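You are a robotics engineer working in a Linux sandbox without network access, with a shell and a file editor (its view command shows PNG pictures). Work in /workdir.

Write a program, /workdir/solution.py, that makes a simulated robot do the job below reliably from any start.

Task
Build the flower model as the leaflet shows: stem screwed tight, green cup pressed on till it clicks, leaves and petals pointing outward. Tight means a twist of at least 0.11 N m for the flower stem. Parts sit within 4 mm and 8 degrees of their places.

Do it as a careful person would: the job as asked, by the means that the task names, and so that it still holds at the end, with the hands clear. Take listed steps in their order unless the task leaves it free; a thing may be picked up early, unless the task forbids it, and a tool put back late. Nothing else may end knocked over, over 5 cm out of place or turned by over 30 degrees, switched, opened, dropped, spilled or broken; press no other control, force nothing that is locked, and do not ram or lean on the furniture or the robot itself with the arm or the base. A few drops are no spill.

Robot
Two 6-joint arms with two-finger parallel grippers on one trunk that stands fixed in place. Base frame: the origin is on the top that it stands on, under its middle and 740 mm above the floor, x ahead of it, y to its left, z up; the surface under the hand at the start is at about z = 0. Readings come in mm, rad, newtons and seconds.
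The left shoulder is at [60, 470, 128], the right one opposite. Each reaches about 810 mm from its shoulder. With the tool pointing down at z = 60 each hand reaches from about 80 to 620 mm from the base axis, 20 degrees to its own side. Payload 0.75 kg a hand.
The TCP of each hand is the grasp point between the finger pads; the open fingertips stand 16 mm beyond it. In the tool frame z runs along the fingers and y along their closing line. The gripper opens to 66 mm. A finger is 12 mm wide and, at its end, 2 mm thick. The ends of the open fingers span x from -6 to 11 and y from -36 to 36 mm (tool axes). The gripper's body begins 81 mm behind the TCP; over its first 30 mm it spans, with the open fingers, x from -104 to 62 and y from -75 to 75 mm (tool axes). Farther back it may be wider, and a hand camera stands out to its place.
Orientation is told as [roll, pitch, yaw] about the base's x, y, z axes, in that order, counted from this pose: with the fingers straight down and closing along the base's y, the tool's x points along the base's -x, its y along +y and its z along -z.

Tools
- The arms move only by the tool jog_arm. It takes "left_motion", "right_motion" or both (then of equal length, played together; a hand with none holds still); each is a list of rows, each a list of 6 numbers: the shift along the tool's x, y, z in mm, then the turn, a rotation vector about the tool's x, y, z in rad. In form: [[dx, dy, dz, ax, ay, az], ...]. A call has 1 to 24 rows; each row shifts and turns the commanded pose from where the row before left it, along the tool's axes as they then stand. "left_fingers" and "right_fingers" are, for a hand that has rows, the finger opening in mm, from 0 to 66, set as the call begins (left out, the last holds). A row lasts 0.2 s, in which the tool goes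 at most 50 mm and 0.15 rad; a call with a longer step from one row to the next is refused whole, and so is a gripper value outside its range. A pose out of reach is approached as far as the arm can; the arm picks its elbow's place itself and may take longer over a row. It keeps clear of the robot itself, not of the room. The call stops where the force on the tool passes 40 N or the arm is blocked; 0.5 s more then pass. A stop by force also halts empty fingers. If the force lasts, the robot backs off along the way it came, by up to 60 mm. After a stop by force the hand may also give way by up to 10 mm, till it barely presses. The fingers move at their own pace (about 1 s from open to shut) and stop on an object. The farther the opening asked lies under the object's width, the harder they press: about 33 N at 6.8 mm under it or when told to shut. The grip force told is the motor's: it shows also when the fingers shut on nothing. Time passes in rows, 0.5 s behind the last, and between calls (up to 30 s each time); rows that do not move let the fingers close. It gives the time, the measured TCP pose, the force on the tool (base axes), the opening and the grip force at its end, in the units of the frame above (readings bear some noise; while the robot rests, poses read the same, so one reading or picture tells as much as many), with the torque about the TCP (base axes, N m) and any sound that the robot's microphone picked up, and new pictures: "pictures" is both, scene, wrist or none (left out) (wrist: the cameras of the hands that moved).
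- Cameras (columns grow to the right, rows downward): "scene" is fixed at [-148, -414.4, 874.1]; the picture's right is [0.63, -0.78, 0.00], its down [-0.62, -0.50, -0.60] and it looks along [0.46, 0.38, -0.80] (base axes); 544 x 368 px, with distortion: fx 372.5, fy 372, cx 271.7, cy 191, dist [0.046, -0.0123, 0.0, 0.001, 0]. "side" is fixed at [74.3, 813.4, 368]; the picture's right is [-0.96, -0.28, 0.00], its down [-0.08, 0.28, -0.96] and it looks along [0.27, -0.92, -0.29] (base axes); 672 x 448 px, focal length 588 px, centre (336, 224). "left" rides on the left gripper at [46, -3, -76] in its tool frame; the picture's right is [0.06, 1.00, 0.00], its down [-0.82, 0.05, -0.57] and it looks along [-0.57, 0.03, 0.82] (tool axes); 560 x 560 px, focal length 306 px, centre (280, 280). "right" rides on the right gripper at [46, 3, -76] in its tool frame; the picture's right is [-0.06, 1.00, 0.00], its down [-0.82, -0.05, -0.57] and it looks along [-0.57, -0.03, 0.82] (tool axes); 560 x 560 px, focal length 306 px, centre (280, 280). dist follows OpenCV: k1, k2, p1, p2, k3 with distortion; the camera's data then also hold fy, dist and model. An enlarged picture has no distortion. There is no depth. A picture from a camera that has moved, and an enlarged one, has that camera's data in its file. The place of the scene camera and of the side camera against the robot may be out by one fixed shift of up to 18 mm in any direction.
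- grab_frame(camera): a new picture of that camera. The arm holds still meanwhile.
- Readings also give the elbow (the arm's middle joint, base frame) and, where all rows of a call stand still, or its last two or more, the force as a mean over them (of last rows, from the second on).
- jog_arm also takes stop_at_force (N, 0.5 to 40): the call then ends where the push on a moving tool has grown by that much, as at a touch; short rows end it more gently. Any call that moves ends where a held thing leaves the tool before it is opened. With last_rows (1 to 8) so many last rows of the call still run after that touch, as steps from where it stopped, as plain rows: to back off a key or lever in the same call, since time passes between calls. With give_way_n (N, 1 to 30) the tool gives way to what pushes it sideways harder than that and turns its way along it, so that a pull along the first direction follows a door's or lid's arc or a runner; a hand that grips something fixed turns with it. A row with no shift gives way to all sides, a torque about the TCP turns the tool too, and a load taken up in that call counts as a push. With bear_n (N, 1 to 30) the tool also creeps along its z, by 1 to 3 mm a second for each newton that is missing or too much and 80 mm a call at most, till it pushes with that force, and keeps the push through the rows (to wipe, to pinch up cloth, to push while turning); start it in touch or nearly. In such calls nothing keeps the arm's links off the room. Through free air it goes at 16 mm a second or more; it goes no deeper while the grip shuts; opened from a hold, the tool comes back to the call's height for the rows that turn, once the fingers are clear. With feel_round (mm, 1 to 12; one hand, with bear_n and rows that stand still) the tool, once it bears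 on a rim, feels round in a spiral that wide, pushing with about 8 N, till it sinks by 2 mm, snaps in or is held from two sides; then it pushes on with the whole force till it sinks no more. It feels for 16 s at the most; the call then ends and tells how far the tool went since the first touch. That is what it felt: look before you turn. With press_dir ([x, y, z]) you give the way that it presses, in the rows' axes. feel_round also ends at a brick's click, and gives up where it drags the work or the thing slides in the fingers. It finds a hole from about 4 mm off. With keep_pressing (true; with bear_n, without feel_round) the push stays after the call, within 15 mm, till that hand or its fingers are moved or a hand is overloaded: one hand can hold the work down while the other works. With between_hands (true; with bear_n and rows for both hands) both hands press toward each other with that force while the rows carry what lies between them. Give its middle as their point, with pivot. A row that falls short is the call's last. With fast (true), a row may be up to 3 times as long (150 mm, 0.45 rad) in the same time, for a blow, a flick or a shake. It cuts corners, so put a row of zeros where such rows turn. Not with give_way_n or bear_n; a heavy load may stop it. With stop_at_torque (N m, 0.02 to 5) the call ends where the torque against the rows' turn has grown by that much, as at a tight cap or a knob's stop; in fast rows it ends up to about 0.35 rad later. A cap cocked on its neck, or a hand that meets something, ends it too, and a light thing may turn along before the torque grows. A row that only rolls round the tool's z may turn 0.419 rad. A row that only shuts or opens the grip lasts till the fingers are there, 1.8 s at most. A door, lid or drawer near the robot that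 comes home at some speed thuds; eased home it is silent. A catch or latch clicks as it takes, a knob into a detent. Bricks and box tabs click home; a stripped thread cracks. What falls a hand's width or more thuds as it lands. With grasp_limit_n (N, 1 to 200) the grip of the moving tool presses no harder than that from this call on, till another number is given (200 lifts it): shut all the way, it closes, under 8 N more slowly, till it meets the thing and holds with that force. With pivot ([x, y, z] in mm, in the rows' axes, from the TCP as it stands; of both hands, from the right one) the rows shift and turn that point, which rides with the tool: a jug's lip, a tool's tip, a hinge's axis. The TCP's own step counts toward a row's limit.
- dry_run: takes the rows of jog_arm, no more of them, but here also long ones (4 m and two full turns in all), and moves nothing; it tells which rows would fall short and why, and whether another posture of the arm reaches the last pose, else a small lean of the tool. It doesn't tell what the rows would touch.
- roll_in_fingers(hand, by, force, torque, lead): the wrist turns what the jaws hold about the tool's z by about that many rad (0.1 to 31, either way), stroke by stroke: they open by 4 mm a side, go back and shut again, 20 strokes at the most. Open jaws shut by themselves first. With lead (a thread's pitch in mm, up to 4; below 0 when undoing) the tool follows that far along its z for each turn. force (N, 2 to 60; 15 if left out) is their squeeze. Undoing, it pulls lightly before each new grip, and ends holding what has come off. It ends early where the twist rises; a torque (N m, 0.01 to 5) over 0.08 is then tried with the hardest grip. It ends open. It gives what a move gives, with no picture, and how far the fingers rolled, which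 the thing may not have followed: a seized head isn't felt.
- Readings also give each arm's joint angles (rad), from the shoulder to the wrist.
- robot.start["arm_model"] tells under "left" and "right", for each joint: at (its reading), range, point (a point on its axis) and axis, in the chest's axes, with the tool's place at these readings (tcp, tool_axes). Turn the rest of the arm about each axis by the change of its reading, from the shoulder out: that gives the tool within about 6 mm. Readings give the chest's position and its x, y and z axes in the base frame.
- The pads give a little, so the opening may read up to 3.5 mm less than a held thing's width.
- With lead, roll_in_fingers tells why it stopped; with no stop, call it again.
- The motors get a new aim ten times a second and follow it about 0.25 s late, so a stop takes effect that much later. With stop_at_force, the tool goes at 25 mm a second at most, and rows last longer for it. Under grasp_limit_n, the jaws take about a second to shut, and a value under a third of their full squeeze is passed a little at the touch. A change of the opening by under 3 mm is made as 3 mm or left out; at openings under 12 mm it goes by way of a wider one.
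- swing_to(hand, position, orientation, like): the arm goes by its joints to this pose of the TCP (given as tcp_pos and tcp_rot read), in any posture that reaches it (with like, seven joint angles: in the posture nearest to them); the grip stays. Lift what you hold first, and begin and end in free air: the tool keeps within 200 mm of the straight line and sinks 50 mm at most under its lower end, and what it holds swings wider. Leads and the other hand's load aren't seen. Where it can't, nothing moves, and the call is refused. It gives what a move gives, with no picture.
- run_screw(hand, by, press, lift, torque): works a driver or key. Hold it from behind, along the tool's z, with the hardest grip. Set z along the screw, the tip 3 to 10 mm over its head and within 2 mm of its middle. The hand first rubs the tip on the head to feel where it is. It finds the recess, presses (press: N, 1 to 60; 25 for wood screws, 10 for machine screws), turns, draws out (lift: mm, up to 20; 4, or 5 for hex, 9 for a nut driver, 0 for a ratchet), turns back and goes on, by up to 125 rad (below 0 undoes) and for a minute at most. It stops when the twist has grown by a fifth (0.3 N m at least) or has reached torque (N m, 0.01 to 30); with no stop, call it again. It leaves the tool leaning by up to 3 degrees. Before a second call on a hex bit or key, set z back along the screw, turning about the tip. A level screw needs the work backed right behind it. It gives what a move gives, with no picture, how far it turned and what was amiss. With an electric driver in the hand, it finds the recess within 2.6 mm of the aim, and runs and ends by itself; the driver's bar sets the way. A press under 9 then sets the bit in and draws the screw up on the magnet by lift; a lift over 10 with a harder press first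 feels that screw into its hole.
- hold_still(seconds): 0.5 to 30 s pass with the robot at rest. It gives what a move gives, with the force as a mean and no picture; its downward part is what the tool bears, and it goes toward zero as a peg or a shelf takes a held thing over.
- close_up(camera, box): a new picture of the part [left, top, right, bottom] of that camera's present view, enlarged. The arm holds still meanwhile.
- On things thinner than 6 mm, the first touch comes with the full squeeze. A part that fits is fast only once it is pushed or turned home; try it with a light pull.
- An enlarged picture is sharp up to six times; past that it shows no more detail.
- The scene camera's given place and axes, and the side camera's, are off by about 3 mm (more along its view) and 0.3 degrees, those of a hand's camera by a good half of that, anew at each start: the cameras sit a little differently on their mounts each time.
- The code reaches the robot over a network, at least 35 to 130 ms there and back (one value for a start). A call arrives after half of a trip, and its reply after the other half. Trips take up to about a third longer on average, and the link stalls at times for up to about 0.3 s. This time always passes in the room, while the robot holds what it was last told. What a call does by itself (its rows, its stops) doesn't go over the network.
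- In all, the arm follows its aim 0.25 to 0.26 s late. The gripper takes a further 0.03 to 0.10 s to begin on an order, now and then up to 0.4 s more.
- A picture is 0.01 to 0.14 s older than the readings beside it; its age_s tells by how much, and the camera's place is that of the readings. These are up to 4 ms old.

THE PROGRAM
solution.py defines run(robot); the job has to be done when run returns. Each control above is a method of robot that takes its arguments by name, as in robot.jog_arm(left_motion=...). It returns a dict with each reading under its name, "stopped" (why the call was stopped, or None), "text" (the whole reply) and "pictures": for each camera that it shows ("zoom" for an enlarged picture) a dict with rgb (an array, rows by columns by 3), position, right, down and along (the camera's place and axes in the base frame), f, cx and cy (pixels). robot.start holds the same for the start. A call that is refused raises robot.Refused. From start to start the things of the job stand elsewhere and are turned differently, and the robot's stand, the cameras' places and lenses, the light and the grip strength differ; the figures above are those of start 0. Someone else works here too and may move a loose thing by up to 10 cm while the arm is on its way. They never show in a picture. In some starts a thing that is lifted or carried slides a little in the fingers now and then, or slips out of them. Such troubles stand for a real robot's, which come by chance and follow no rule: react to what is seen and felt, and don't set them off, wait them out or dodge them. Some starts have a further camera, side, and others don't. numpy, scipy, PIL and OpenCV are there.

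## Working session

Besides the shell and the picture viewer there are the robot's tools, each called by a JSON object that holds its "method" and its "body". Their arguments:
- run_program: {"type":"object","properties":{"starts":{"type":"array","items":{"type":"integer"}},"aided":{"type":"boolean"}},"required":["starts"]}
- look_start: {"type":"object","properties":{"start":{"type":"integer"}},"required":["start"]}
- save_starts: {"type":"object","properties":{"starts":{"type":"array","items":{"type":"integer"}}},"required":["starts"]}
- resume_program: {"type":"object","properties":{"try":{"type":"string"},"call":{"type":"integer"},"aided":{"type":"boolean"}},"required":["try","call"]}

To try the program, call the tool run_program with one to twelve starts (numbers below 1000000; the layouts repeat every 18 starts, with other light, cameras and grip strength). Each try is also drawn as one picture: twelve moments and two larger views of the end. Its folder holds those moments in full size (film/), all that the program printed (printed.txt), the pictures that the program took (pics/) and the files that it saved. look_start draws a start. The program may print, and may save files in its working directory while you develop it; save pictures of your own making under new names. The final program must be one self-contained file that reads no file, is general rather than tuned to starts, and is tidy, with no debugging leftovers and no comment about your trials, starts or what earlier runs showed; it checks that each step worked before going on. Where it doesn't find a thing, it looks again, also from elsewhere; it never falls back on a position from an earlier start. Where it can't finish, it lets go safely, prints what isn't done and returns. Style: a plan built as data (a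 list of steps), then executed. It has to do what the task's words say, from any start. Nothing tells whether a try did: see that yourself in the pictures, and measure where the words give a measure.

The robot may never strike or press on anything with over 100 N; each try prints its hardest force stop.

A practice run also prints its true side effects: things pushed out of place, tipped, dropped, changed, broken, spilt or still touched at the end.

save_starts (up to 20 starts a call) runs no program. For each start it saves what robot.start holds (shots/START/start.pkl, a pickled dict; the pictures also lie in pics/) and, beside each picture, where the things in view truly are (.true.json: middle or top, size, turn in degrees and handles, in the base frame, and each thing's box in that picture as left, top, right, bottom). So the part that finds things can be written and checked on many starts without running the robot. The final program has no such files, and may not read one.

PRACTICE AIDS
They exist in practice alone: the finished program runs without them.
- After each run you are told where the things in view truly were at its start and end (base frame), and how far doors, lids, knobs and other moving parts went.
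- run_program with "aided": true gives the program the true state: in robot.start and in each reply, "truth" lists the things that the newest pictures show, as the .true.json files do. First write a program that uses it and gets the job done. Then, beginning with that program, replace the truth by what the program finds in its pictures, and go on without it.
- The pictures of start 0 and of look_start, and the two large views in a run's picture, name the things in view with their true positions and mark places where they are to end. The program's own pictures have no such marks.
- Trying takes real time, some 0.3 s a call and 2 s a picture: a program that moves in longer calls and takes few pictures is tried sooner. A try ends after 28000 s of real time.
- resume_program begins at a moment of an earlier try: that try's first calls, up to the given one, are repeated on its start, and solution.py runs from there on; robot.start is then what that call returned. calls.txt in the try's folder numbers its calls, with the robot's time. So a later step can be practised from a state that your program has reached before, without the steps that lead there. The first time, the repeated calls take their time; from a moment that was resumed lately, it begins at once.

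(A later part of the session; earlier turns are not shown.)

```bash
cd /workdir; cat src/i_survey*
```

```text
# ----------------------------------------------------------------------------
# Looking round: where the arms truly are, and where the things are.
# ----------------------------------------------------------------------------
VIEWS = (HOME, (-65, 330, 320, -90, 10), (-55, 340, 320, 0, 5), (-25, 330, 330, 70, 0), (-85, 280, 330, 100, -10))
FURTHER_VIEWS = ((-60, 400, 250, 0, 10), (-20, 380, 250, 0, 5), (-45, 300, 260, 160, -15), (-100, 330, 280, -60, 0),
                 (20, 330, 280, 90, 0), (-75, 420, 260, -90, 0), (-35, 420, 260, 90, 0))
CLOSE_LOOKS = ((0, 15), (90, 0), (-90, 0), (160, -20), (0, -5))
PARTS = (STEM, LEAF, CUP, PETAL, PISTIL, STAMEN)


def gaze(arm, point, distance, way, lean):
    """A pose from which the hand's camera sees the point just over the fingers."""
    outward = unit((point - arm.shoulder) * [1, 1, 0])
    T = tool_pose([0, 0, 0], heading(outward) + way * DEG, lean * DEG)
    eye = T @ arm.mount
    T[:3, 3] = point - eye[:3, :3] @ unit([0, -0.42, 1]) * distance - eye[:3, 3]
    return next((U for back in range(0, 90, 10) for U in [shift(-outward * back) @ T]
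                 if arm.room(arm.solve(U)) > 0.05), None)


def nearest_turn(kind, T, like):
    """The pose that looks the same as T and is turned most like the other."""
    return max((T @ spin for spin in kind.spins), key=lambda U: np.sum(U[:3, :3] * like[:3, :3]))


class Scout:
    def __init__(self, robot):
        self.arms = [Arm(robot, side) for side in ("left", "right")]
        self.table, self.bearings = Table(self.arms), Bearings(self.arms)

    def go(self, arm, T, fingers=None, spare=-4.0):
        """Take the arm to T through free air, with the other arm at home."""
        other = self.arms[arm is self.arms[0]]
        home = view_pose(other, HOME)
        away = norm(other.pose[:3, 3] - home[:3, 3]) > 60
        for each, goal, gap, least in [(other, home, None, -99)] * away + [(arm, T, fingers, spare)]:
            q = each.solve(goal)
            if each.room(q) < -0.05:
                raise Setback("a place is out of reach")
            path = Room(self.table, each).route(np.clip(q, LOWEST, HIGHEST), max(each.gap, gap or 0), least)
            if not each.follow(path, gap, pace=0.38 if self.table.held(each) else 1):
                raise Setback(f"the {each.side} arm was stopped: {each.reply['stopped']}")

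    def try_going(self, arm, T):
        """Go to a pose for looking, if there is ample room. Tells whether the arm is there."""
        try:
            if T is not None:
                self.go(arm, T, spare=12)
            return T is not None
        except Setback:
            return False

    def spot(self, arm, thing, slack=5.0, picture=None):
        """Fit a thing, which may be out by slack mm, in an enlarged picture. Gives the fit, or None."""
        kind, T = thing.kind, thing.pose
        level = kind is BASE or thing.upright
        shape = kind.bare if level and (kind is not PISTIL or thing.seat is not None) else kind.shape
        picture = picture or arm.look(put(T, shape.points), 7 + slack)
        stem = [stem for stem in self.table.seated(STEM) if kind is BASE and stem.fast]
        shape = STALK if stem else shape
        others, tilt = self.table.shapes(thing, *stem), (0.15 * slack + (1.5 if level else 8)) * DEG
        prior = belief(T, (slack + 2, slack + 2, slack), (tilt, tilt, 8 * DEG), np.eye(4), shape.middle)
        best = fit([picture], shape, T, slack, prior, others)
        starts = [shift(rot(Z * angle * DEG) @ X * 1.5 * slack) @ T for angle in range(0, 360, 60)]
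        starts += [T @ turn(Z, angle * DEG) for angle in (8, -8, 18, -18, 30, -30) if kind.period]
        starts += [T @ shift(0, 0, z) for z in (6, 12) if thing.seat is not None and not thing.fast]
        enough = 0.4 if T[2, 2] < -0.5 else 0.65  # a blade on its back is taken from its shady end
        for start in starts:
            if best.score > enough:
                break
            best = max(best, fit([picture], shape, start, slack, prior, others), key=lambda found: found.score)
        return best if best.score > 0.77 * enough and best.seen >= 25 else None

    def sight(self, arm, thing, slack=5.0, picture=None):
        """Look at a thing and note where it is. The base and the cup also show how the arm's readings err."""
        found = self.spot(arm, thing, slack, picture)
        if found and thing in self.bearings.marks:
            if np.linalg.inv(found.information)[5, 5] > DEG ** 2:
                return False
            self.bearings.sight(arm, thing, found)
        elif found:
            thing.pose = found.pose
        return found is not None

    def landmarks(self, arm, picture):
        """Look for the base and the cup while the arm's readings are still rough."""
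        for kind, found in discover(picture, [BASE, CUP], [], lambda pixel: [TRAY_TOP], False):
            if found.score < 0.6 or found.pose[2, 2] < 0.97:
                continue
            thing, seen = self.table.one(kind), Thing(kind, found.pose)
            found = self.spot(arm, seen, 8)
            if not found:
                continue
            if thing is None:
                height = TRAY_TOP + (BASE_THICK if kind is BASE else CUP_FOOT)
                thing = Thing(kind, shift(*found.pose[:2, 3], height) @ turn(Z, heading(found.pose[:3, 0])))
                self.table.things.append(thing)
                self.bearings.mark(thing, (40, 40, 0.3), (0.15, 0.15, 6))
            self.bearings.sight(arm, thing, found._replace(pose=nearest_turn(kind, found.pose, thing.pose)))
            return

    def get_bearings(self):
        """Learn the cameras' and the arms' errors from the base and the cup, seen from several sides."""
        for arm in self.arms:
            arm.follow([arm.solve(view_pose(arm, HOME))], 66)
        for arm in self.arms:
            for k, view in enumerate(VIEWS[1:] + FURTHER_VIEWS):
                if k >= 2 and self.table.one(BASE) and arm.errors.any():
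                    break
                self.go(arm, view_pose(arm, view))
                data = arm.robot.grab_frame(camera=arm.side)["pictures"][arm.side]
                if k == 0:
                    arm.learn_camera(data)
                self.landmarks(arm, arm.picture(data))
            for thing in list(self.bearings.marks):
                for way, lean in CLOSE_LOOKS[:5 if thing.kind is BASE else 3]:
                    if (norm(thing.middle - arm.shoulder) < (700 if thing.kind is BASE else 620)
                            and self.try_going(arm, gaze(arm, thing.pose[:3, 3], 270, way, lean))):
                        self.sight(arm, thing, 12)
        if not self.table.one(BASE):
            raise Setback("the base is nowhere to be seen")

    def scan(self, arm):
        """Take a wide picture: forget the loose things that have gone, and add those that are new."""
        picture, table, known = arm.look(), self.table, []
        for thing in table.all(BASE, *PARTS):
            shape, T = thing.kind.shape, thing.pose
            if thing.host is not arm and picture.inside(picture.pixels(thing.middle), -60):
                found = fit([picture], thing.kind.bare, T, 7, belief(T, 6, 2 * DEG, about=shape.middle),
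                            table.shapes(thing), 60)
                if found.score > 0.45:
                    T = found.pose
                elif (thing in table.loose(*PARTS) and found.score < 0.25 and self.in_sight(picture, thing)
                      and not self.sight(arm, thing, 8)):
                    self.forget(thing)
                    continue
            known.append((shape, T))
        for kind, found in discover(picture, self.missing(), known, lambda pixel: table.floors(picture, pixel)):
            twin = any(norm(put(other.pose - found.pose, kind.patch.middle)) < 13 for other in table.all(kind))
            if kind in self.missing() and not twin:
                self.adopt(arm, Thing(kind, found.pose))
        return picture

    def adopt(self, arm, thing):
        """Add a new thing, if an enlarged picture bears it out. Only that tells a blade's face from its back."""
        kind, table = thing.kind, self.table
        picture = arm.look(put(thing.pose, kind.shape.points), 12)
        fits = list(filter(None, [self.spot(arm, thing, picture=picture)]))
        if kind in (LEAF, PETAL) and not any(found.score > 0.85 for found in fits):
            others = discover(picture, [kind], table.shapes(), lambda pixel: table.floors(picture, pixel))
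            fits += [found for _, found in others if norm(put(found.pose, kind.shape.middle) - thing.middle) < 30]
        best = max(fits, key=lambda found: found.score, default=None)
        if best and best.score > 0.62:
            thing.pose = best.pose
            table.things.append(thing)

    def in_sight(self, picture, thing):
        """Whether the picture would show most of the thing."""
        whole = outline(picture, thing.kind.bare, thing.pose, None, 60)
        screen = joined([picture.triangles(*item) for item in picture.screens + self.table.shapes(thing)])
        shown = outline(picture, thing.kind.bare, thing.pose, screen, 60)
        return bool(shown and picture.inside(picture.pixels(thing.middle), 30) and len(shown.uv) > 0.6 * len(whole.uv)
                    and norm(thing.middle - picture.eye[:3, 3]) < 480)

    def forget(self, thing):
        self.table.things.remove(thing)
        self.bearings.unmark(thing)

    def missing(self):
        return [kind for kind in PARTS if len(self.table.all(kind)) < kind.count]

    def find_furniture(self, kind, pictures, starts):
        best = None
        for T in starts:
            prior = belief(T, (60, 60, 0.5), np.array([0.1, 0.1, 5]) * DEG)
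            found = fit(pictures, kind.shape, T, 30, prior, self.table.shapes(), 120, finest=4)
            if best is None or found.score > best.score:
                best = found
            if best.score > 0.6:
                break
        if best.score > 0.25:
            self.table.things.append(Thing(kind, best.pose))

    def survey(self):
        pictures = []
        for arm in self.arms[::-1]:
            for view in VIEWS[1:] + VIEWS[:1]:
                if self.try_going(arm, view_pose(arm, view)):
                    pictures.append(self.scan(arm))
        self.table.find_edge(pictures)
        tr("EDGE", self.table.edge)
        x, y, _ = self.table.one(BASE).middle
        self.find_furniture(TRAY, pictures, [shift(x + dx, y + dy, TRAY_TOP) for dy in (60, 20, 100, -20, -60)
                                             for dx in (30, 75, -15)])
        x = (self.table.one(TRAY) or self.table.one(BASE)).middle[0]
        self.find_furniture(BOARD, pictures, [shift(x + dx, dy, 0) for dx in (200, 245)
                                              for dy in (0, 50, -50, 100, -100, 150, -150)])

    def look_again(self):
        for arm in self.arms:
            for view in VIEWS[1:]:
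                if self.try_going(arm, view_pose(arm, view)):
                    self.scan(arm)

    def find_again(self, thing):
        """The base, or the cup on it, is not where it was: look round for it."""
        kind, last, base = thing.kind, thing.pose, self.table.one(BASE)
        floor, stand = last[2, 3] + kind.shape.points[:, 2].min(), base.pose
        level = lambda T: shift(*T[:2, 3], 0) @ turn(Z, heading(T[:3, 0]))
        for arm in sorted(self.arms, key=lambda each: self.table.held(each) is not None):
            looks = [(0 * X, 300, 0, 45), *((0 * X, 340, *look) for look in CLOSE_LOOKS[:3]),
                     *((aside * 150, 300, 0, 15) for aside in (X, Y, -X, -Y))]
            for aside, *look in looks:
                if not self.try_going(arm, gaze(arm, last[:3, 3] + aside, *look)):
                    continue
                for _, found in discover(arm.look(), [kind], [], lambda pixel: [floor]):
                    base.pose = level(nearest_turn(kind, found.pose, last)) @ inv(level(last)) @ stand
                    self.bearings.loosen(thing, (10, 10, 0.3), (0.15, 0.15, 5))
                    if self.sight(arm, thing, 8):
                        return
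                    base.pose = stand

    def search(self, kind, near=None):
        """Look for a loose part of this kind: round a place and on the flower first, then everywhere."""
        looks, places = [], [] if near is None else [(near * [1, 1, 0], 330)]
        for place, distance in places + [(cup.middle, 260) for cup in self.table.seated(CUP)]:
            arm = min(self.arms, key=lambda each: norm(each.shoulder - place))
            looks += [(arm, gaze(arm, place, distance, way, lean)) for way, lean in CLOSE_LOOKS[:4]]
        side = near if near is not None else Y * (1 if kind is PETAL else -1)
        looks += [(arm, view_pose(arm, view)) for views in (VIEWS, FURTHER_VIEWS)
                  for arm in sorted(self.arms, key=lambda each: norm(each.shoulder - side)) for view in views]
        for arm, T in looks:
            if kind not in self.missing():
                break
            if self.try_going(arm, T):
                self.scan(arm)
```

```bash
cd /workdir; cat src/j_handle*
```

```text
# ----------------------------------------------------------------------------
# Taking parts up and laying them down.
# ----------------------------------------------------------------------------
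# How a part may have moved in the fingers: turns about the tool's x and y (degrees), slides along its x and z.
SLIPS = [(0, 0, 0, 0), (0, 0, 0, 6), (0, 12, 0, 0), (0, -12, 0, 0), (6, 0, 0, 0), (-6, 0, 0, 0), (0, 0, 5, 3),
         (0, 0, -5, 3), (0, 12, 0, 6), (0, -12, 0, 6), (0, 25, 0, 3), (0, -25, 0, 3), (0, 0, 0, 12), (0, 40, 0, 3),
         (0, -40, 0, 3)]


def centred(kind, local):
    """How a part that lay so between the open fingers sits in them once they have shut."""
    pad = put(inv(local), PADS)
    axis = local[:3, 1] if kind.period == 360 else local[:3, 2]
    goal = Y * np.sign(axis[1]) if kind.period == 360 else axis * [1, 0, 1]
    pad = pad * [1, 0, 1] if kind.period == 360 else pad * Z
    at = put(local, pad)
    return shift(at * [1, 0, 1]) @ pose(swing(axis, goal)) @ shift(-at) @ local


def squashed(thing, gap):
    """The shape of a held part: leaves and petals are soft, and narrow as far as the fingers have closed."""
    shape, across = thing.kind.shape, thing.local[1]
    if thing.kind not in (LEAF, PETAL):
        return shape
    share = np.clip((gap + 1.1) / max(thing.width, BLOCK_WIDTH), SOFT, 1)
    points = shape.points - (1 - share) * np.outer(shape.points @ across[:3] + across[3], across[:3])
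    return Shape((points, shape.faces, shape.paint))


def in_fingers(picture, shape, T, tool, sway):
    """Fit a held shape that was at T, and may sway by some degrees toward a finger. Small changes are the likelier."""
    pad = tool @ shift(PADS)
    pivot, turns = (inv(T) @ pad)[:3, 3], np.array([sway, 8, sway]) * DEG
    best = still = fit([picture], shape, T, 1.5, belief(T, 0.25, 0.5 * DEG, tool, pivot))
    if still.score > 0.82:
        return still

    def merit(found):
        slide = (put(found.pose, pivot) - pad[:3, 3]) * [3, 3, 1]
        return (found.score - 0.4) * found.seen - norm(gap_between(T, found.pose)[3:]) / DEG / 2 - norm(slide)

    for shifts, (roll, pitch, x, z) in [(0.4, SLIPS[0])] + [((2, 0.4, 2), slip) for slip in SLIPS]:
        start = pad @ shift(x, 0, z) @ turn(X, roll * DEG) @ turn(Y, pitch * DEG) @ inv(pad) @ T
        found = fit([picture], shape, start, 4, belief(start, shifts, turns, tool, pivot))
        if found.score > still.score + 0.1 and merit(found) > merit(best):
            best = found
        if best.score > 0.92:
            break
    return best


class Handler(Scout):
    def steer(self, arm, T, step=20.0, **options):
        """A straight move. Where something is in the way, the arm goes back."""
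        start = arm.pose
        if not arm.move(T, step, **options):
            raise Setback(f"the {arm.side} arm was stopped: {arm.reply['stopped']}")
        if arm.reply[arm.side + "_ft_force"][2] > 18:
            arm.move(start, step)
            raise Setback(f"something is in the {arm.side} hand's way")

    def grip_of(self, arm):
        """The grip in which the arm has its part."""
        thing = self.table.held(arm)
        return Grip(inv(thing.local), thing.width, 0.0)

    def holds(self, arm):
        return 0.62 * self.grip_of(arm).width < arm.gap < self.grip_of(arm).width + 6

    def line_up(self, plan):
        """Bring the open fingers round the part, looking at it on the way."""
        arm, thing, tool, opening = plan.arm, plan.thing, plan.tool, plan.opening
        self.go(arm, tool @ shift(0, 0, -APPROACH), opening)
        self.scan(arm)
        back = APPROACH
        for _ in range(6):
            if thing not in self.table.things or not self.sight(arm, thing, 6 if back == APPROACH else 3):
                self.lose(thing, thing.middle)
                raise Setback(f"the {thing.kind.name} is not where it was")
            options = list(takings(thing.kind, thing.pose, plan.grip))
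            turned = [norm(gap_between(tool, option[1])[3:]) for option in options]
            _, option = Room(self.table, arm, thing).stance(
                [option for option, angle in zip(options, turned) if angle < min(turned) + 1e-6], 0.05, -4)
            if option is None:
                raise Setback(f"the {thing.kind.name} cannot be taken as planned")
            change = gap_between(tool @ shift(TIPS), option[1] @ shift(TIPS))
            tool, opening = option[1], option[3]
            if norm(change[:3]) > 12 or norm(change[3:]) > 12 * DEG:
                back = APPROACH
                self.go(arm, tool @ shift(0, 0, -back), opening)
            elif back == APPROACH:
                self.steer(arm, tool @ shift(0, 0, -back), fingers=opening)
                back = 18.0
                self.steer(arm, tool @ shift(0, 0, -back), 10)
            else:
                arm.settle(tool @ shift(0, 0, -back), 1.2, 1)
                self.steer(arm, tool, 5)
                arm.settle(tool, 0.8, 2)
                arm.settle(tool, 1.8, 2)
                if norm(gap_between(arm.pose, tool)[:3]) > 2 + 2 * len(thing.tries):
                    self.steer(arm, tool @ shift(0, 0, -APPROACH), 8)
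                    raise Setback(f"the fingers do not get round the {thing.kind.name}")
                return
        raise Setback(f"the {thing.kind.name} is hard to make out")

    def take(self, plan):
        arm, thing = plan.arm, plan.thing
        thing.tries.append(plan.tool)
        self.line_up(plan)
        local = inv(arm.pose) @ thing.pose
        arm.fingers(0, grasp_limit_n=200)
        thing.host, thing.local, thing.seat, thing.hints = arm, centred(thing.kind, local), None, []
        thing.width, thing.gripped = plan.grip.width, put(inv(thing.local), PADS)[2]
        tr("TAKE", thing.kind.name, arm.side, "cost %.1f" % plan.cost, "lean %.0f" % (math.acos(-arm.pose[2, 2]) / DEG), "off", (gap_between(plan.grip.tool, inv(local)) * [1, 1, 1, 57, 57, 57]).round(1) if thing.kind.period == 360 else local[:3, 3].round(1), "gap", arm.gap)
        self.bearings.unmark(thing)
        for each in self.arms:
            each.clicked = False
        if not self.holds(arm):
            self.let_go(arm, plan.opening, -APPROACH * arm.pose[:3, 2])
            raise Setback(f"the fingers missed the {thing.kind.name}")
        in_holder = thing.upright and thing.kind not in (STEM, CUP)
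        self.steer(arm, shift(0, 0, 5 + in_holder * thing.kind.depth) @ arm.pose, 5)
        thing.tries.clear()
        self.examine(arm)

    def examine(self, arm):
        """See how the held part sits in the fingers. A large turn has to be seen clearly, and a long slide in two
        looks that agree. Tells whether the look has settled it."""
        thing = self.table.held(arm)
        if not self.holds(arm):
            raise Setback(f"the {thing.kind.name} has slipped out")
        picture = arm.look(put(thing.pose, thing.kind.shape.points), 10)
        tr_examine(picture, thing, arm)  # dev
        found = in_fingers(picture, squashed(thing, arm.gap), thing.pose, arm.pose, 1 if thing.kind.period else 4)
        local = inv(arm.pose) @ found.pose
        change = local @ inv(thing.local)
        agreed = any(np.abs(put(hint - local, [0 * Z, 2 * thing.kind.shape.middle])).max() < 2 for hint in thing.hints)
        likely = norm(put(change, PADS) - PADS) < 2.5 and (norm(rotvec(change)) < 9 * DEG or found.score > 0.85)
        settled = found.seen >= 20 and found.score > 0.65 and (agreed or likely)
        tr("EXAMINED", int(agreed), round(found.score, 2), found.seen, (gap_between(thing.local, local) * [1, 1, 1, 57, 57, 57]).round(1), settled)
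        thing.local, thing.hints = (local, []) if settled else (thing.local, thing.hints + [local])
        if settled and agreed and found.score > 0.92:
            thing.gripped = put(inv(local), PADS)[2]
        return settled

    def examine_at(self, arm, T):
        """Go to T with the held part and examine it: there, or else against another background."""
        inward = unit((arm.shoulder - T[:3, 3]) * [1, 1, 0])
        self.go(arm, T)
        settled = self.examine(arm)
        for offset in (110 * inward + 40 * Z, 200 * inward + 60 * Z):
            settled = settled or self.try_going(arm, shift(offset) @ T) and self.examine(arm)

    def let_go(self, arm, opening, way):
        thing = self.table.held(arm)
        if thing:
            thing.attach(None)
        arm.fingers(opening)
        self.steer(arm, shift(way) @ arm.pose, 8)

    def lose(self, thing, near):
        """The thing is not where it was thought to be: look for it."""
        if thing in self.table.things:
            self.forget(thing)
        self.search(thing.kind, near)

    def lay_down(self, arm, places):
        """Lay the held part at the best of these (cost, pose) places, and look where it has come to rest."""
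        thing = self.table.held(arm)
        tries = list(thing.tries)
        for looked in (False, True):
            _, option = Room(self.table, arm).stance(layings(thing.kind, places, self.grip_of(arm), tries), 0.06)
            if option is None:
                raise Setback(f"there is no place to lay the {thing.kind.name}")
            _, tool, out, opening, _ = option
            thing.tries.append(tool)
            self.go(arm, shift(0, 0, 24) @ tool)
            if not looked:
                self.examine(arm)
        tr("LAY", thing.kind.name, tool[:3, 3].round(), round(option[0], 1))
        self.steer(arm, shift(0, 0, 6) @ tool, 8)
        self.steer(arm, tool, 3)
        self.let_go(arm, opening, out)
        thing.tries.clear()
        if not self.sight(arm, thing, 8):
            self.lose(thing, thing.middle)

    def clear_seat(self, kind, seat):
        """Lay aside, well away from the flower, the other parts that one of this kind would touch in its seat."""
        table, top = self.table, self.table.one(BASE).pose @ shift(0, 0, CUP_TOP)
        tree = cKDTree(np.vstack([put(shift(0, 0, z) @ seat, kind.cloud) for z in (0, 10, 20)]))
        for thing in table.loose(*PARTS):
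            if thing.kind is not kind and tree.query(put(thing.pose, thing.kind.cloud))[0].min() < 8:
                places = [(cost, T) for cost, T in lay_bys(table, thing, top) if norm(T[:2, 3] - top[:2, 3]) > 220]
                relay = choose_relay(table, [thing], places)
                if relay:
                    self.take(relay)
                    self.lay_down(relay.arm, places)

    def make_ready(self, kind, seat):
        """A plan to take up a part of this kind so that it can be seated. If need be, one is first laid down anew."""
        table = self.table
        for thing in table.loose(kind):
            if kind in (LEAF, PETAL) and thing.pose[2, 2] < 0.7:  # few lie so: make sure from close by
                self.lose(thing, thing.middle)
        for _ in range(4):
            if not table.loose(kind):
                self.search(kind)
            things = [thing for thing in table.loose(kind) if norm(thing.pose[:3, 3] - seat[:3, 3]) < 20]
            things = things or table.loose(kind)
            if not things:
                raise Setback(f"no {kind.name} is to be seen")
            direct = choose_direct(table, things, kind, seat)
            if direct and direct.cost < EASY:
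                return direct
            places = lay_bys(table, things[0], seat)
            relay = choose_relay(table, things, places)
            if direct and (not relay or direct.cost < relay.cost + 2):
                return direct
            if not relay:
                break
            self.take(relay)
            self.lay_down(relay.arm, places)
        for thing in table.loose(kind):
            self.lose(thing, thing.middle)
        raise Setback(f"no {kind.name} can be taken to its seat")
```

```bash
cd /workdir; cat src/d_vision*; cat dev/t_flip.py
```

```text
# ----------------------------------------------------------------------------
# Vision: a shape's pose is found by drawing its outline onto the edges in a picture.
# ----------------------------------------------------------------------------
def hue_chroma(rgb):
    r, g, b = rgb[..., 0], rgb[..., 1], rgb[..., 2]
    level = (r + g + b) / 3 + 8
    u, v = (r - g) / level, ((r + g) / 2 - b) / level
    return np.arctan2(v, u) / DEG, np.hypot(u, v)


PAINT_TABLE = np.array([p or (0, 999, -1, 9, np.nan) for p in PAINTS.values()], float)


def likeness(hue, chroma, paint):
    """0..1: how well colours agree with a paint (an index, or an array of them)."""
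    centre, width, least, most = (PAINT_TABLE[paint, k] for k in range(4))
    return (ramp(width - np.abs(wrap(hue - centre, 360)), -7, 7)
            * ramp(chroma - least, -0.05, 0.05) * ramp(most - chroma, -0.08, 0.08))


class Picture:
    """A picture without distortion. Its eye is the camera's pose in the frame that fits work in."""

    def __init__(self, data, eye, gains=(1, 1, 1), screens=()):
        self.rgb = np.asarray(data["rgb"], np.float32) * np.asarray(gains, np.float32)
        self.f, self.centre = data["f"], np.array([data["cx"], data["cy"]])
        self.size = np.array(self.rgb.shape[1::-1])
        self.eye, self.screens = eye, list(screens)
        self.blurred, self.colours = {}, None

    def project(self, points):
        """Pixels of points that are given in the camera's frame."""
        return self.centre + self.f * points[..., :2] / np.maximum(points[..., 2:], 1.0)

    def pixels(self, points):
        return self.project(put(inv(self.eye), points))

    def rays(self, uv):
        uv = (np.asarray(uv, float) - self.centre) / self.f
        return np.concatenate([uv, np.ones_like(uv[..., :1])], -1) @ self.eye[:3, :3].T

    def on_level(self, uv, z):
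        ray = self.rays(uv)
        return self.eye[:3, 3] + ray * (z - self.eye[2, 3]) / np.minimum(ray[..., 2:], -1e-3)

    def inside(self, uv, margin=0):
        return np.all((uv > margin) & (uv < self.size - margin), axis=-1)

    def sample(self, uv, blur=0.8):
        if blur not in self.blurred:
            self.blurred[blur] = cv2.GaussianBlur(self.rgb, (0, 0), blur)
        uv = (uv - 0.5).astype(np.float32)
        return cv2.remap(self.blurred[blur], uv[..., 0], uv[..., 1], cv2.INTER_LINEAR,
                         borderMode=cv2.BORDER_REPLICATE)

    def mask(self, paint):
        if self.colours is None:
            self.colours = hue_chroma(cv2.GaussianBlur(self.rgb, (0, 0), 1.0))
        return likeness(*self.colours, PAINT[paint]) > 0.5

    def triangles(self, shape, T):
        """Pixels, depths and paints of the faces that the camera sees from the front."""
        T = inv(self.eye) @ T
        points = put(T, shape.points)
        keep = shape.facing(T) & (points[shape.faces, 2].min(1) > 4)
        faces = shape.faces[keep]
        return self.project(points)[faces], points[faces, 2], shape.paint[keep]

    def cover(self, placed):
        """The pixels that these (shape, pose) pairs cover."""
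        return filled([corners for item in placed for corners in self.triangles(*item)[0]], self.rgb.shape[:2])


def filled(triangles, size):
    canvas = np.zeros(size, np.uint8)
    for corners in np.clip((np.array(triangles) - 0.5) * 16, -1e6, 1e6).astype(np.int32):
        cv2.fillConvexPoly(canvas, corners, 1, shift=4)
    return canvas > 0


def grown(mask, by):
    side = 2 * max(int(round(by)), 1) + 1
    return cv2.dilate(mask.astype(np.uint8), cv2.getStructuringElement(cv2.MORPH_ELLIPSE, (side, side))) > 0


def surface_at(uv, triangles):
    """Depth and paint of the nearest face at each pixel."""
    corners, depths, paints = triangles
    low, high = corners.min(1), corners.max(1)
    near = np.nonzero(np.all((high > uv.min(0)) & (low < uv.max(0)), axis=1))[0]
    low, high = low[near], high[near]
    i, j = np.nonzero((uv[:, :1] >= low[:, 0]) & (uv[:, :1] <= high[:, 0])
                      & (uv[:, 1:] >= low[:, 1]) & (uv[:, 1:] <= high[:, 1]))
    j = near[j]
    du, dv = np.moveaxis(corners[j] - uv[i, None], -1, 0)
    share = np.roll(du, -1, 1) * np.roll(dv, -2, 1) - np.roll(dv, -1, 1) * np.roll(du, -2, 1)
    hit = np.all(share <= 0, axis=1) & (share.sum(1) < -1e-9)
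    i, j, share = i[hit], j[hit], share[hit]
    z = share.sum(1) / (share / depths[j]).sum(1)
    order = np.argsort(-z)
    depth, paint = np.full(len(uv), np.inf), np.zeros(len(uv), int)
    depth[i[order]], paint[i[order]] = z[order], paints[j[order]]
    return depth, paint


def joined(triangle_sets):
    return [np.concatenate(column) for column in zip(*triangle_sets)]


Outline = namedtuple("Outline", "ends share points uv normals inner outer")


def outline(picture, shape, T, screen, count):
    """About count points on the shape's visible outline, with the paints on both sides."""
    local = inv(picture.eye) @ T
    points = put(local, shape.points)
    edges = shape.outline_edges(local)
    edges = edges[points[edges, 2].min(1) > 10]
    ends = picture.project(points)[edges]
    keep = np.all((ends.max(1) > 0) & (ends.min(1) < picture.size), axis=1)
    edges, ends = edges[keep], ends[keep]
    length = np.linalg.norm(ends[:, 1] - ends[:, 0], axis=1) + 1e-9
    if length.sum() < 20:
        return None
    total = np.cumsum(length)
    spacing = max(total[-1] / (2 * count), 2.0)
    at = np.arange(spacing / 2, total[-1], spacing)
    k = np.searchsorted(total, at)
    edges, share = edges[k], (1 - (total[k] - at) / length[k])[:, None]
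    along = (ends[k, 1] - ends[k, 0]) / length[k, None]
    normals = np.c_[-along[:, 1], along[:, 0]]
    spots = points[edges[:, 0]] * (1 - share) + points[edges[:, 1]] * share
    uv = picture.project(spots)
    own = picture.triangles(shape, T)
    depth, paint = surface_at(np.vstack([uv - normals, uv + normals]), own)
    inner, outer = np.split(paint, 2)
    keep = (picture.inside(uv, 4) & (depth[len(uv):] > spots[:, 2] * (1 - 3 / picture.f) - 1.5)
            & (inner != outer) & (inner != PAINT["air"]) & (inner != PAINT["blank"]))
    if screen:
        margin = 0.012 * picture.f
        probes = np.vstack([uv, uv + margin * normals, uv - margin * normals])
        keep &= surface_at(probes, screen)[0].reshape(3, -1).min(0) > spots[:, 2] - 1.0
    if keep.sum() < 6:
        return None
    spots = shape.points[edges[:, 0]] * (1 - share) + shape.points[edges[:, 1]] * share
    return Outline(*(column[keep] for column in (edges, share, spots, uv, normals, inner, outer)))


def find_edges(picture, line, reach):
    """For each outline point: how far along its normal the matching edge lies, and how well it matches."""
    stride = 1 if reach <= 12 else 2 if reach <= 26 else 4
    half = int(reach / stride) + 4
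    offsets = np.arange(-half, half + 1) * float(stride)
    uv = line.uv[:, None] + offsets[:, None] * line.normals[:, None]
    side = line.normals[:, None, ::-1] * [1.2 * stride, -1.2 * stride]
    rgb = sum(picture.sample(uv + k * side, 0.7 * stride) for k in (-1, 0, 1)) / 3
    inner, outer = (rgb[:, :-6] + rgb[:, 1:-5]) / 2, (rgb[:, 5:-1] + rgb[:, 6:]) / 2
    slope = np.linalg.norm(rgb[:, 4:-2] - rgb[:, 2:-4], axis=2)
    light_in, light_out = inner.mean(2) + 10, outer.mean(2) + 10
    contrast = 2 * np.linalg.norm(inner - outer, axis=2) / (light_in + light_out)
    p_in, p_out = line.inner[:, None], line.outer[:, None]
    c_in, c_out = hue_chroma(inner), hue_chroma(outer)
    brighter = np.log(light_in / light_out)
    order = np.nan_to_num(np.sign(PAINT_TABLE[p_in, 4] - PAINT_TABLE[p_out, 4]))
    grey = PAINT_TABLE[p_in, 1] > 180
    alike = np.abs(PAINT_TABLE[p_in, 0] - PAINT_TABLE[p_out, 0]) < 45
    unknown = np.isnan(PAINT_TABLE[p_out, 4])
    beyond = np.where(unknown, 1 - 0.7 * likeness(*c_out, p_in), likeness(*c_out, p_out))
    order = np.where(unknown, np.where(grey, np.sign(PAINT_TABLE[p_in, 4] - 4), 0),
                     np.where(grey | alike | (p_out == PAINT["hole"]), order, 0))
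    match = (likeness(*c_in, p_in) * beyond * contrast / (contrast + 0.25) * ramp(contrast, 0.05, 0.12)
             * np.where(order == 0, 1, ramp(order * brighter, -0.02, 0.1)))
    before, here, after = slope[:, :-2], slope[:, 1:-1], slope[:, 2:]
    offsets, match = offsets[4:-4], match[:, 1:-1] * (here >= before) * (here > after)
    match *= picture.inside(uv[:, 4:-4], 2)
    best = np.argmax(match * (1 - 0.6 * (offsets / (reach + stride)) ** 2) ** 2, axis=1)
    row = np.arange(len(best))
    before, here, after = before[row, best], here[row, best], after[row, best]
    fine = 0.5 * (before - after) / np.minimum(before - 2 * here + after, -1e-6)
    return offsets[best] + stride * np.clip(fine, -1, 1), match[row, best]


def edge_rows(picture, T, points, normals):
    """Pixels of shape points, and how they move along the normals with a small step of the pose."""
    local = inv(picture.eye) @ T
    spots = put(local, points)
    depth = spots[:, 2:]
    pull = picture.f / depth * np.c_[normals, -np.sum(normals * spots[:, :2], 1) / depth[:, 0]] @ local[:3, :3]
    return picture.project(spots), np.c_[pull, np.cross(points, pull)]


# score: the share of the visible outline that lies on a matching edge; seen: its number of points
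Fit = namedtuple("Fit", "pose score seen information")


def belief(T, shifts, turns, frame=None, about=(0, 0, 0)):
    """Information matrix for steps of T: spreads along and about a frame's axes at a point of the shape."""
    R = (T if frame is None else frame)[:3, :3].T @ T[:3, :3]
    lever = np.cross(np.eye(3), np.asarray(about, float)).T
    A = np.block([[R, R @ lever], [np.zeros((3, 3)), R]])
    A /= np.r_[np.broadcast_to(shifts, 3), np.broadcast_to(turns, 3)][:, None]
    return A.T @ A


def fit(pictures, shape, T, reach=6.0, prior=None, others=(), count=160, finest=0.0, expected=None):
    """Refine pose T, which may be out by reach mm. prior says how firmly the expected pose is believed."""
    expected = T if expected is None else expected
    prior = belief(T, 40, 0.6, about=shape.middle) if prior is None else prior
    screens = [joined([p.triangles(*o) for o in around]) if around else None
               for p in pictures for around in [p.screens + list(others)]]
    result, last_rounds = Fit(T, 0.0, 0, prior), 2
    while last_rounds:
        found, least = [], True
        for picture, screen in zip(pictures, screens):
            line = outline(picture, shape, T, screen, count)
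            if line is None:
                continue
            scale = picture.f / np.median(put(inv(picture.eye) @ T, line.points)[:, 2])
            floor = max(3.0, 0.7 * scale, finest * scale)
            least &= reach * scale <= floor
            span = min(max(reach * scale, floor), 70)
            offset, match = find_edges(picture, line, span)
            found.append((picture, line, line.uv + offset[:, None] * line.normals, match, span, floor))
        if not found:
            return Fit(T, 0.0, 0, prior)
        for tight in (0.6, 0.4, 0.3):
            H, g, good, seen = prior.copy(), prior @ gap_between(T, expected), 0.0, 0
            for picture, line, target, match, span, floor in found:
                uv, J = edge_rows(picture, T, line.points, line.normals)
                miss = np.sum((target - uv) * line.normals, axis=1)
                weight = ramp(match, 0.05, 0.45) / (1 + (miss / (tight * span)) ** 2) ** 2
                weight *= min(1.0, 40 / len(miss)) / (0.2 * span) ** 2
                H, g = H + J.T @ (J * weight[:, None]), g + J.T @ (weight * miss)
                good += np.sum(ramp(match, 0.05, 0.2) * ramp(np.abs(miss), 0.8 * floor, 0.4 * floor))
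                seen += len(miss)
            T = T @ step_of(np.linalg.solve(H, g))
        result = Fit(T, good / seen, seen, H)
        reach *= 0.62
        last_rounds -= least
    return result
exec(open('/workdir/dev/env.py').read())
from PIL import Image
mount=eye_of(dict(position=[46,3,-76],right=[-.06,1,0],down=[-.82,-.05,-.57],along=[-.57,-.03,.82]))
def pic(n):
    f=f'/workdir/runs/094_start215/pics/{n}';d=json.load(open(f+'.json'));d['rgb']=np.array(Image.open(f+'.png').convert('RGB'));e=eye_of(d);return Picture(d,e,(1,1,1),[(finger_shape(66),e@inv(mount))])
for n in ('076_right','077_zoom'):
    p=pic(n);F=[f for _,f in discover(p,[LEAF],[],lambda px:[0],False) if norm(put(f.pose,LEAF.shape.middle)[:2]-[523,-363])<70]
    for f in F:
        m=put(f.pose,LEAF.patch.middle);U=shift(m)@turn(Z,math.pi)@shift(-m)@f.pose
        g=fit([p],LEAF.shape,U,7,belief(U,(12,12,15),(.25,.25,.3),np.eye(4),LEAF.patch.middle))
        for h in (f,g):
            uv=p.pixels(h.pose[:3,3]);print(n,'%.2f'%h.score,h.seen,h.pose[:3,3],'yaw %.0f'%(heading(h.pose[:3,0])/DEG),'up %.2f'%h.pose[2,2],uv,p.inside(uv,1) and 'covered' if p.inside(uv,1) and p.cover(p.screens)[int(uv[1]),int(uv[0])] else 'free' if p.inside(uv,1) else 'outside')
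```

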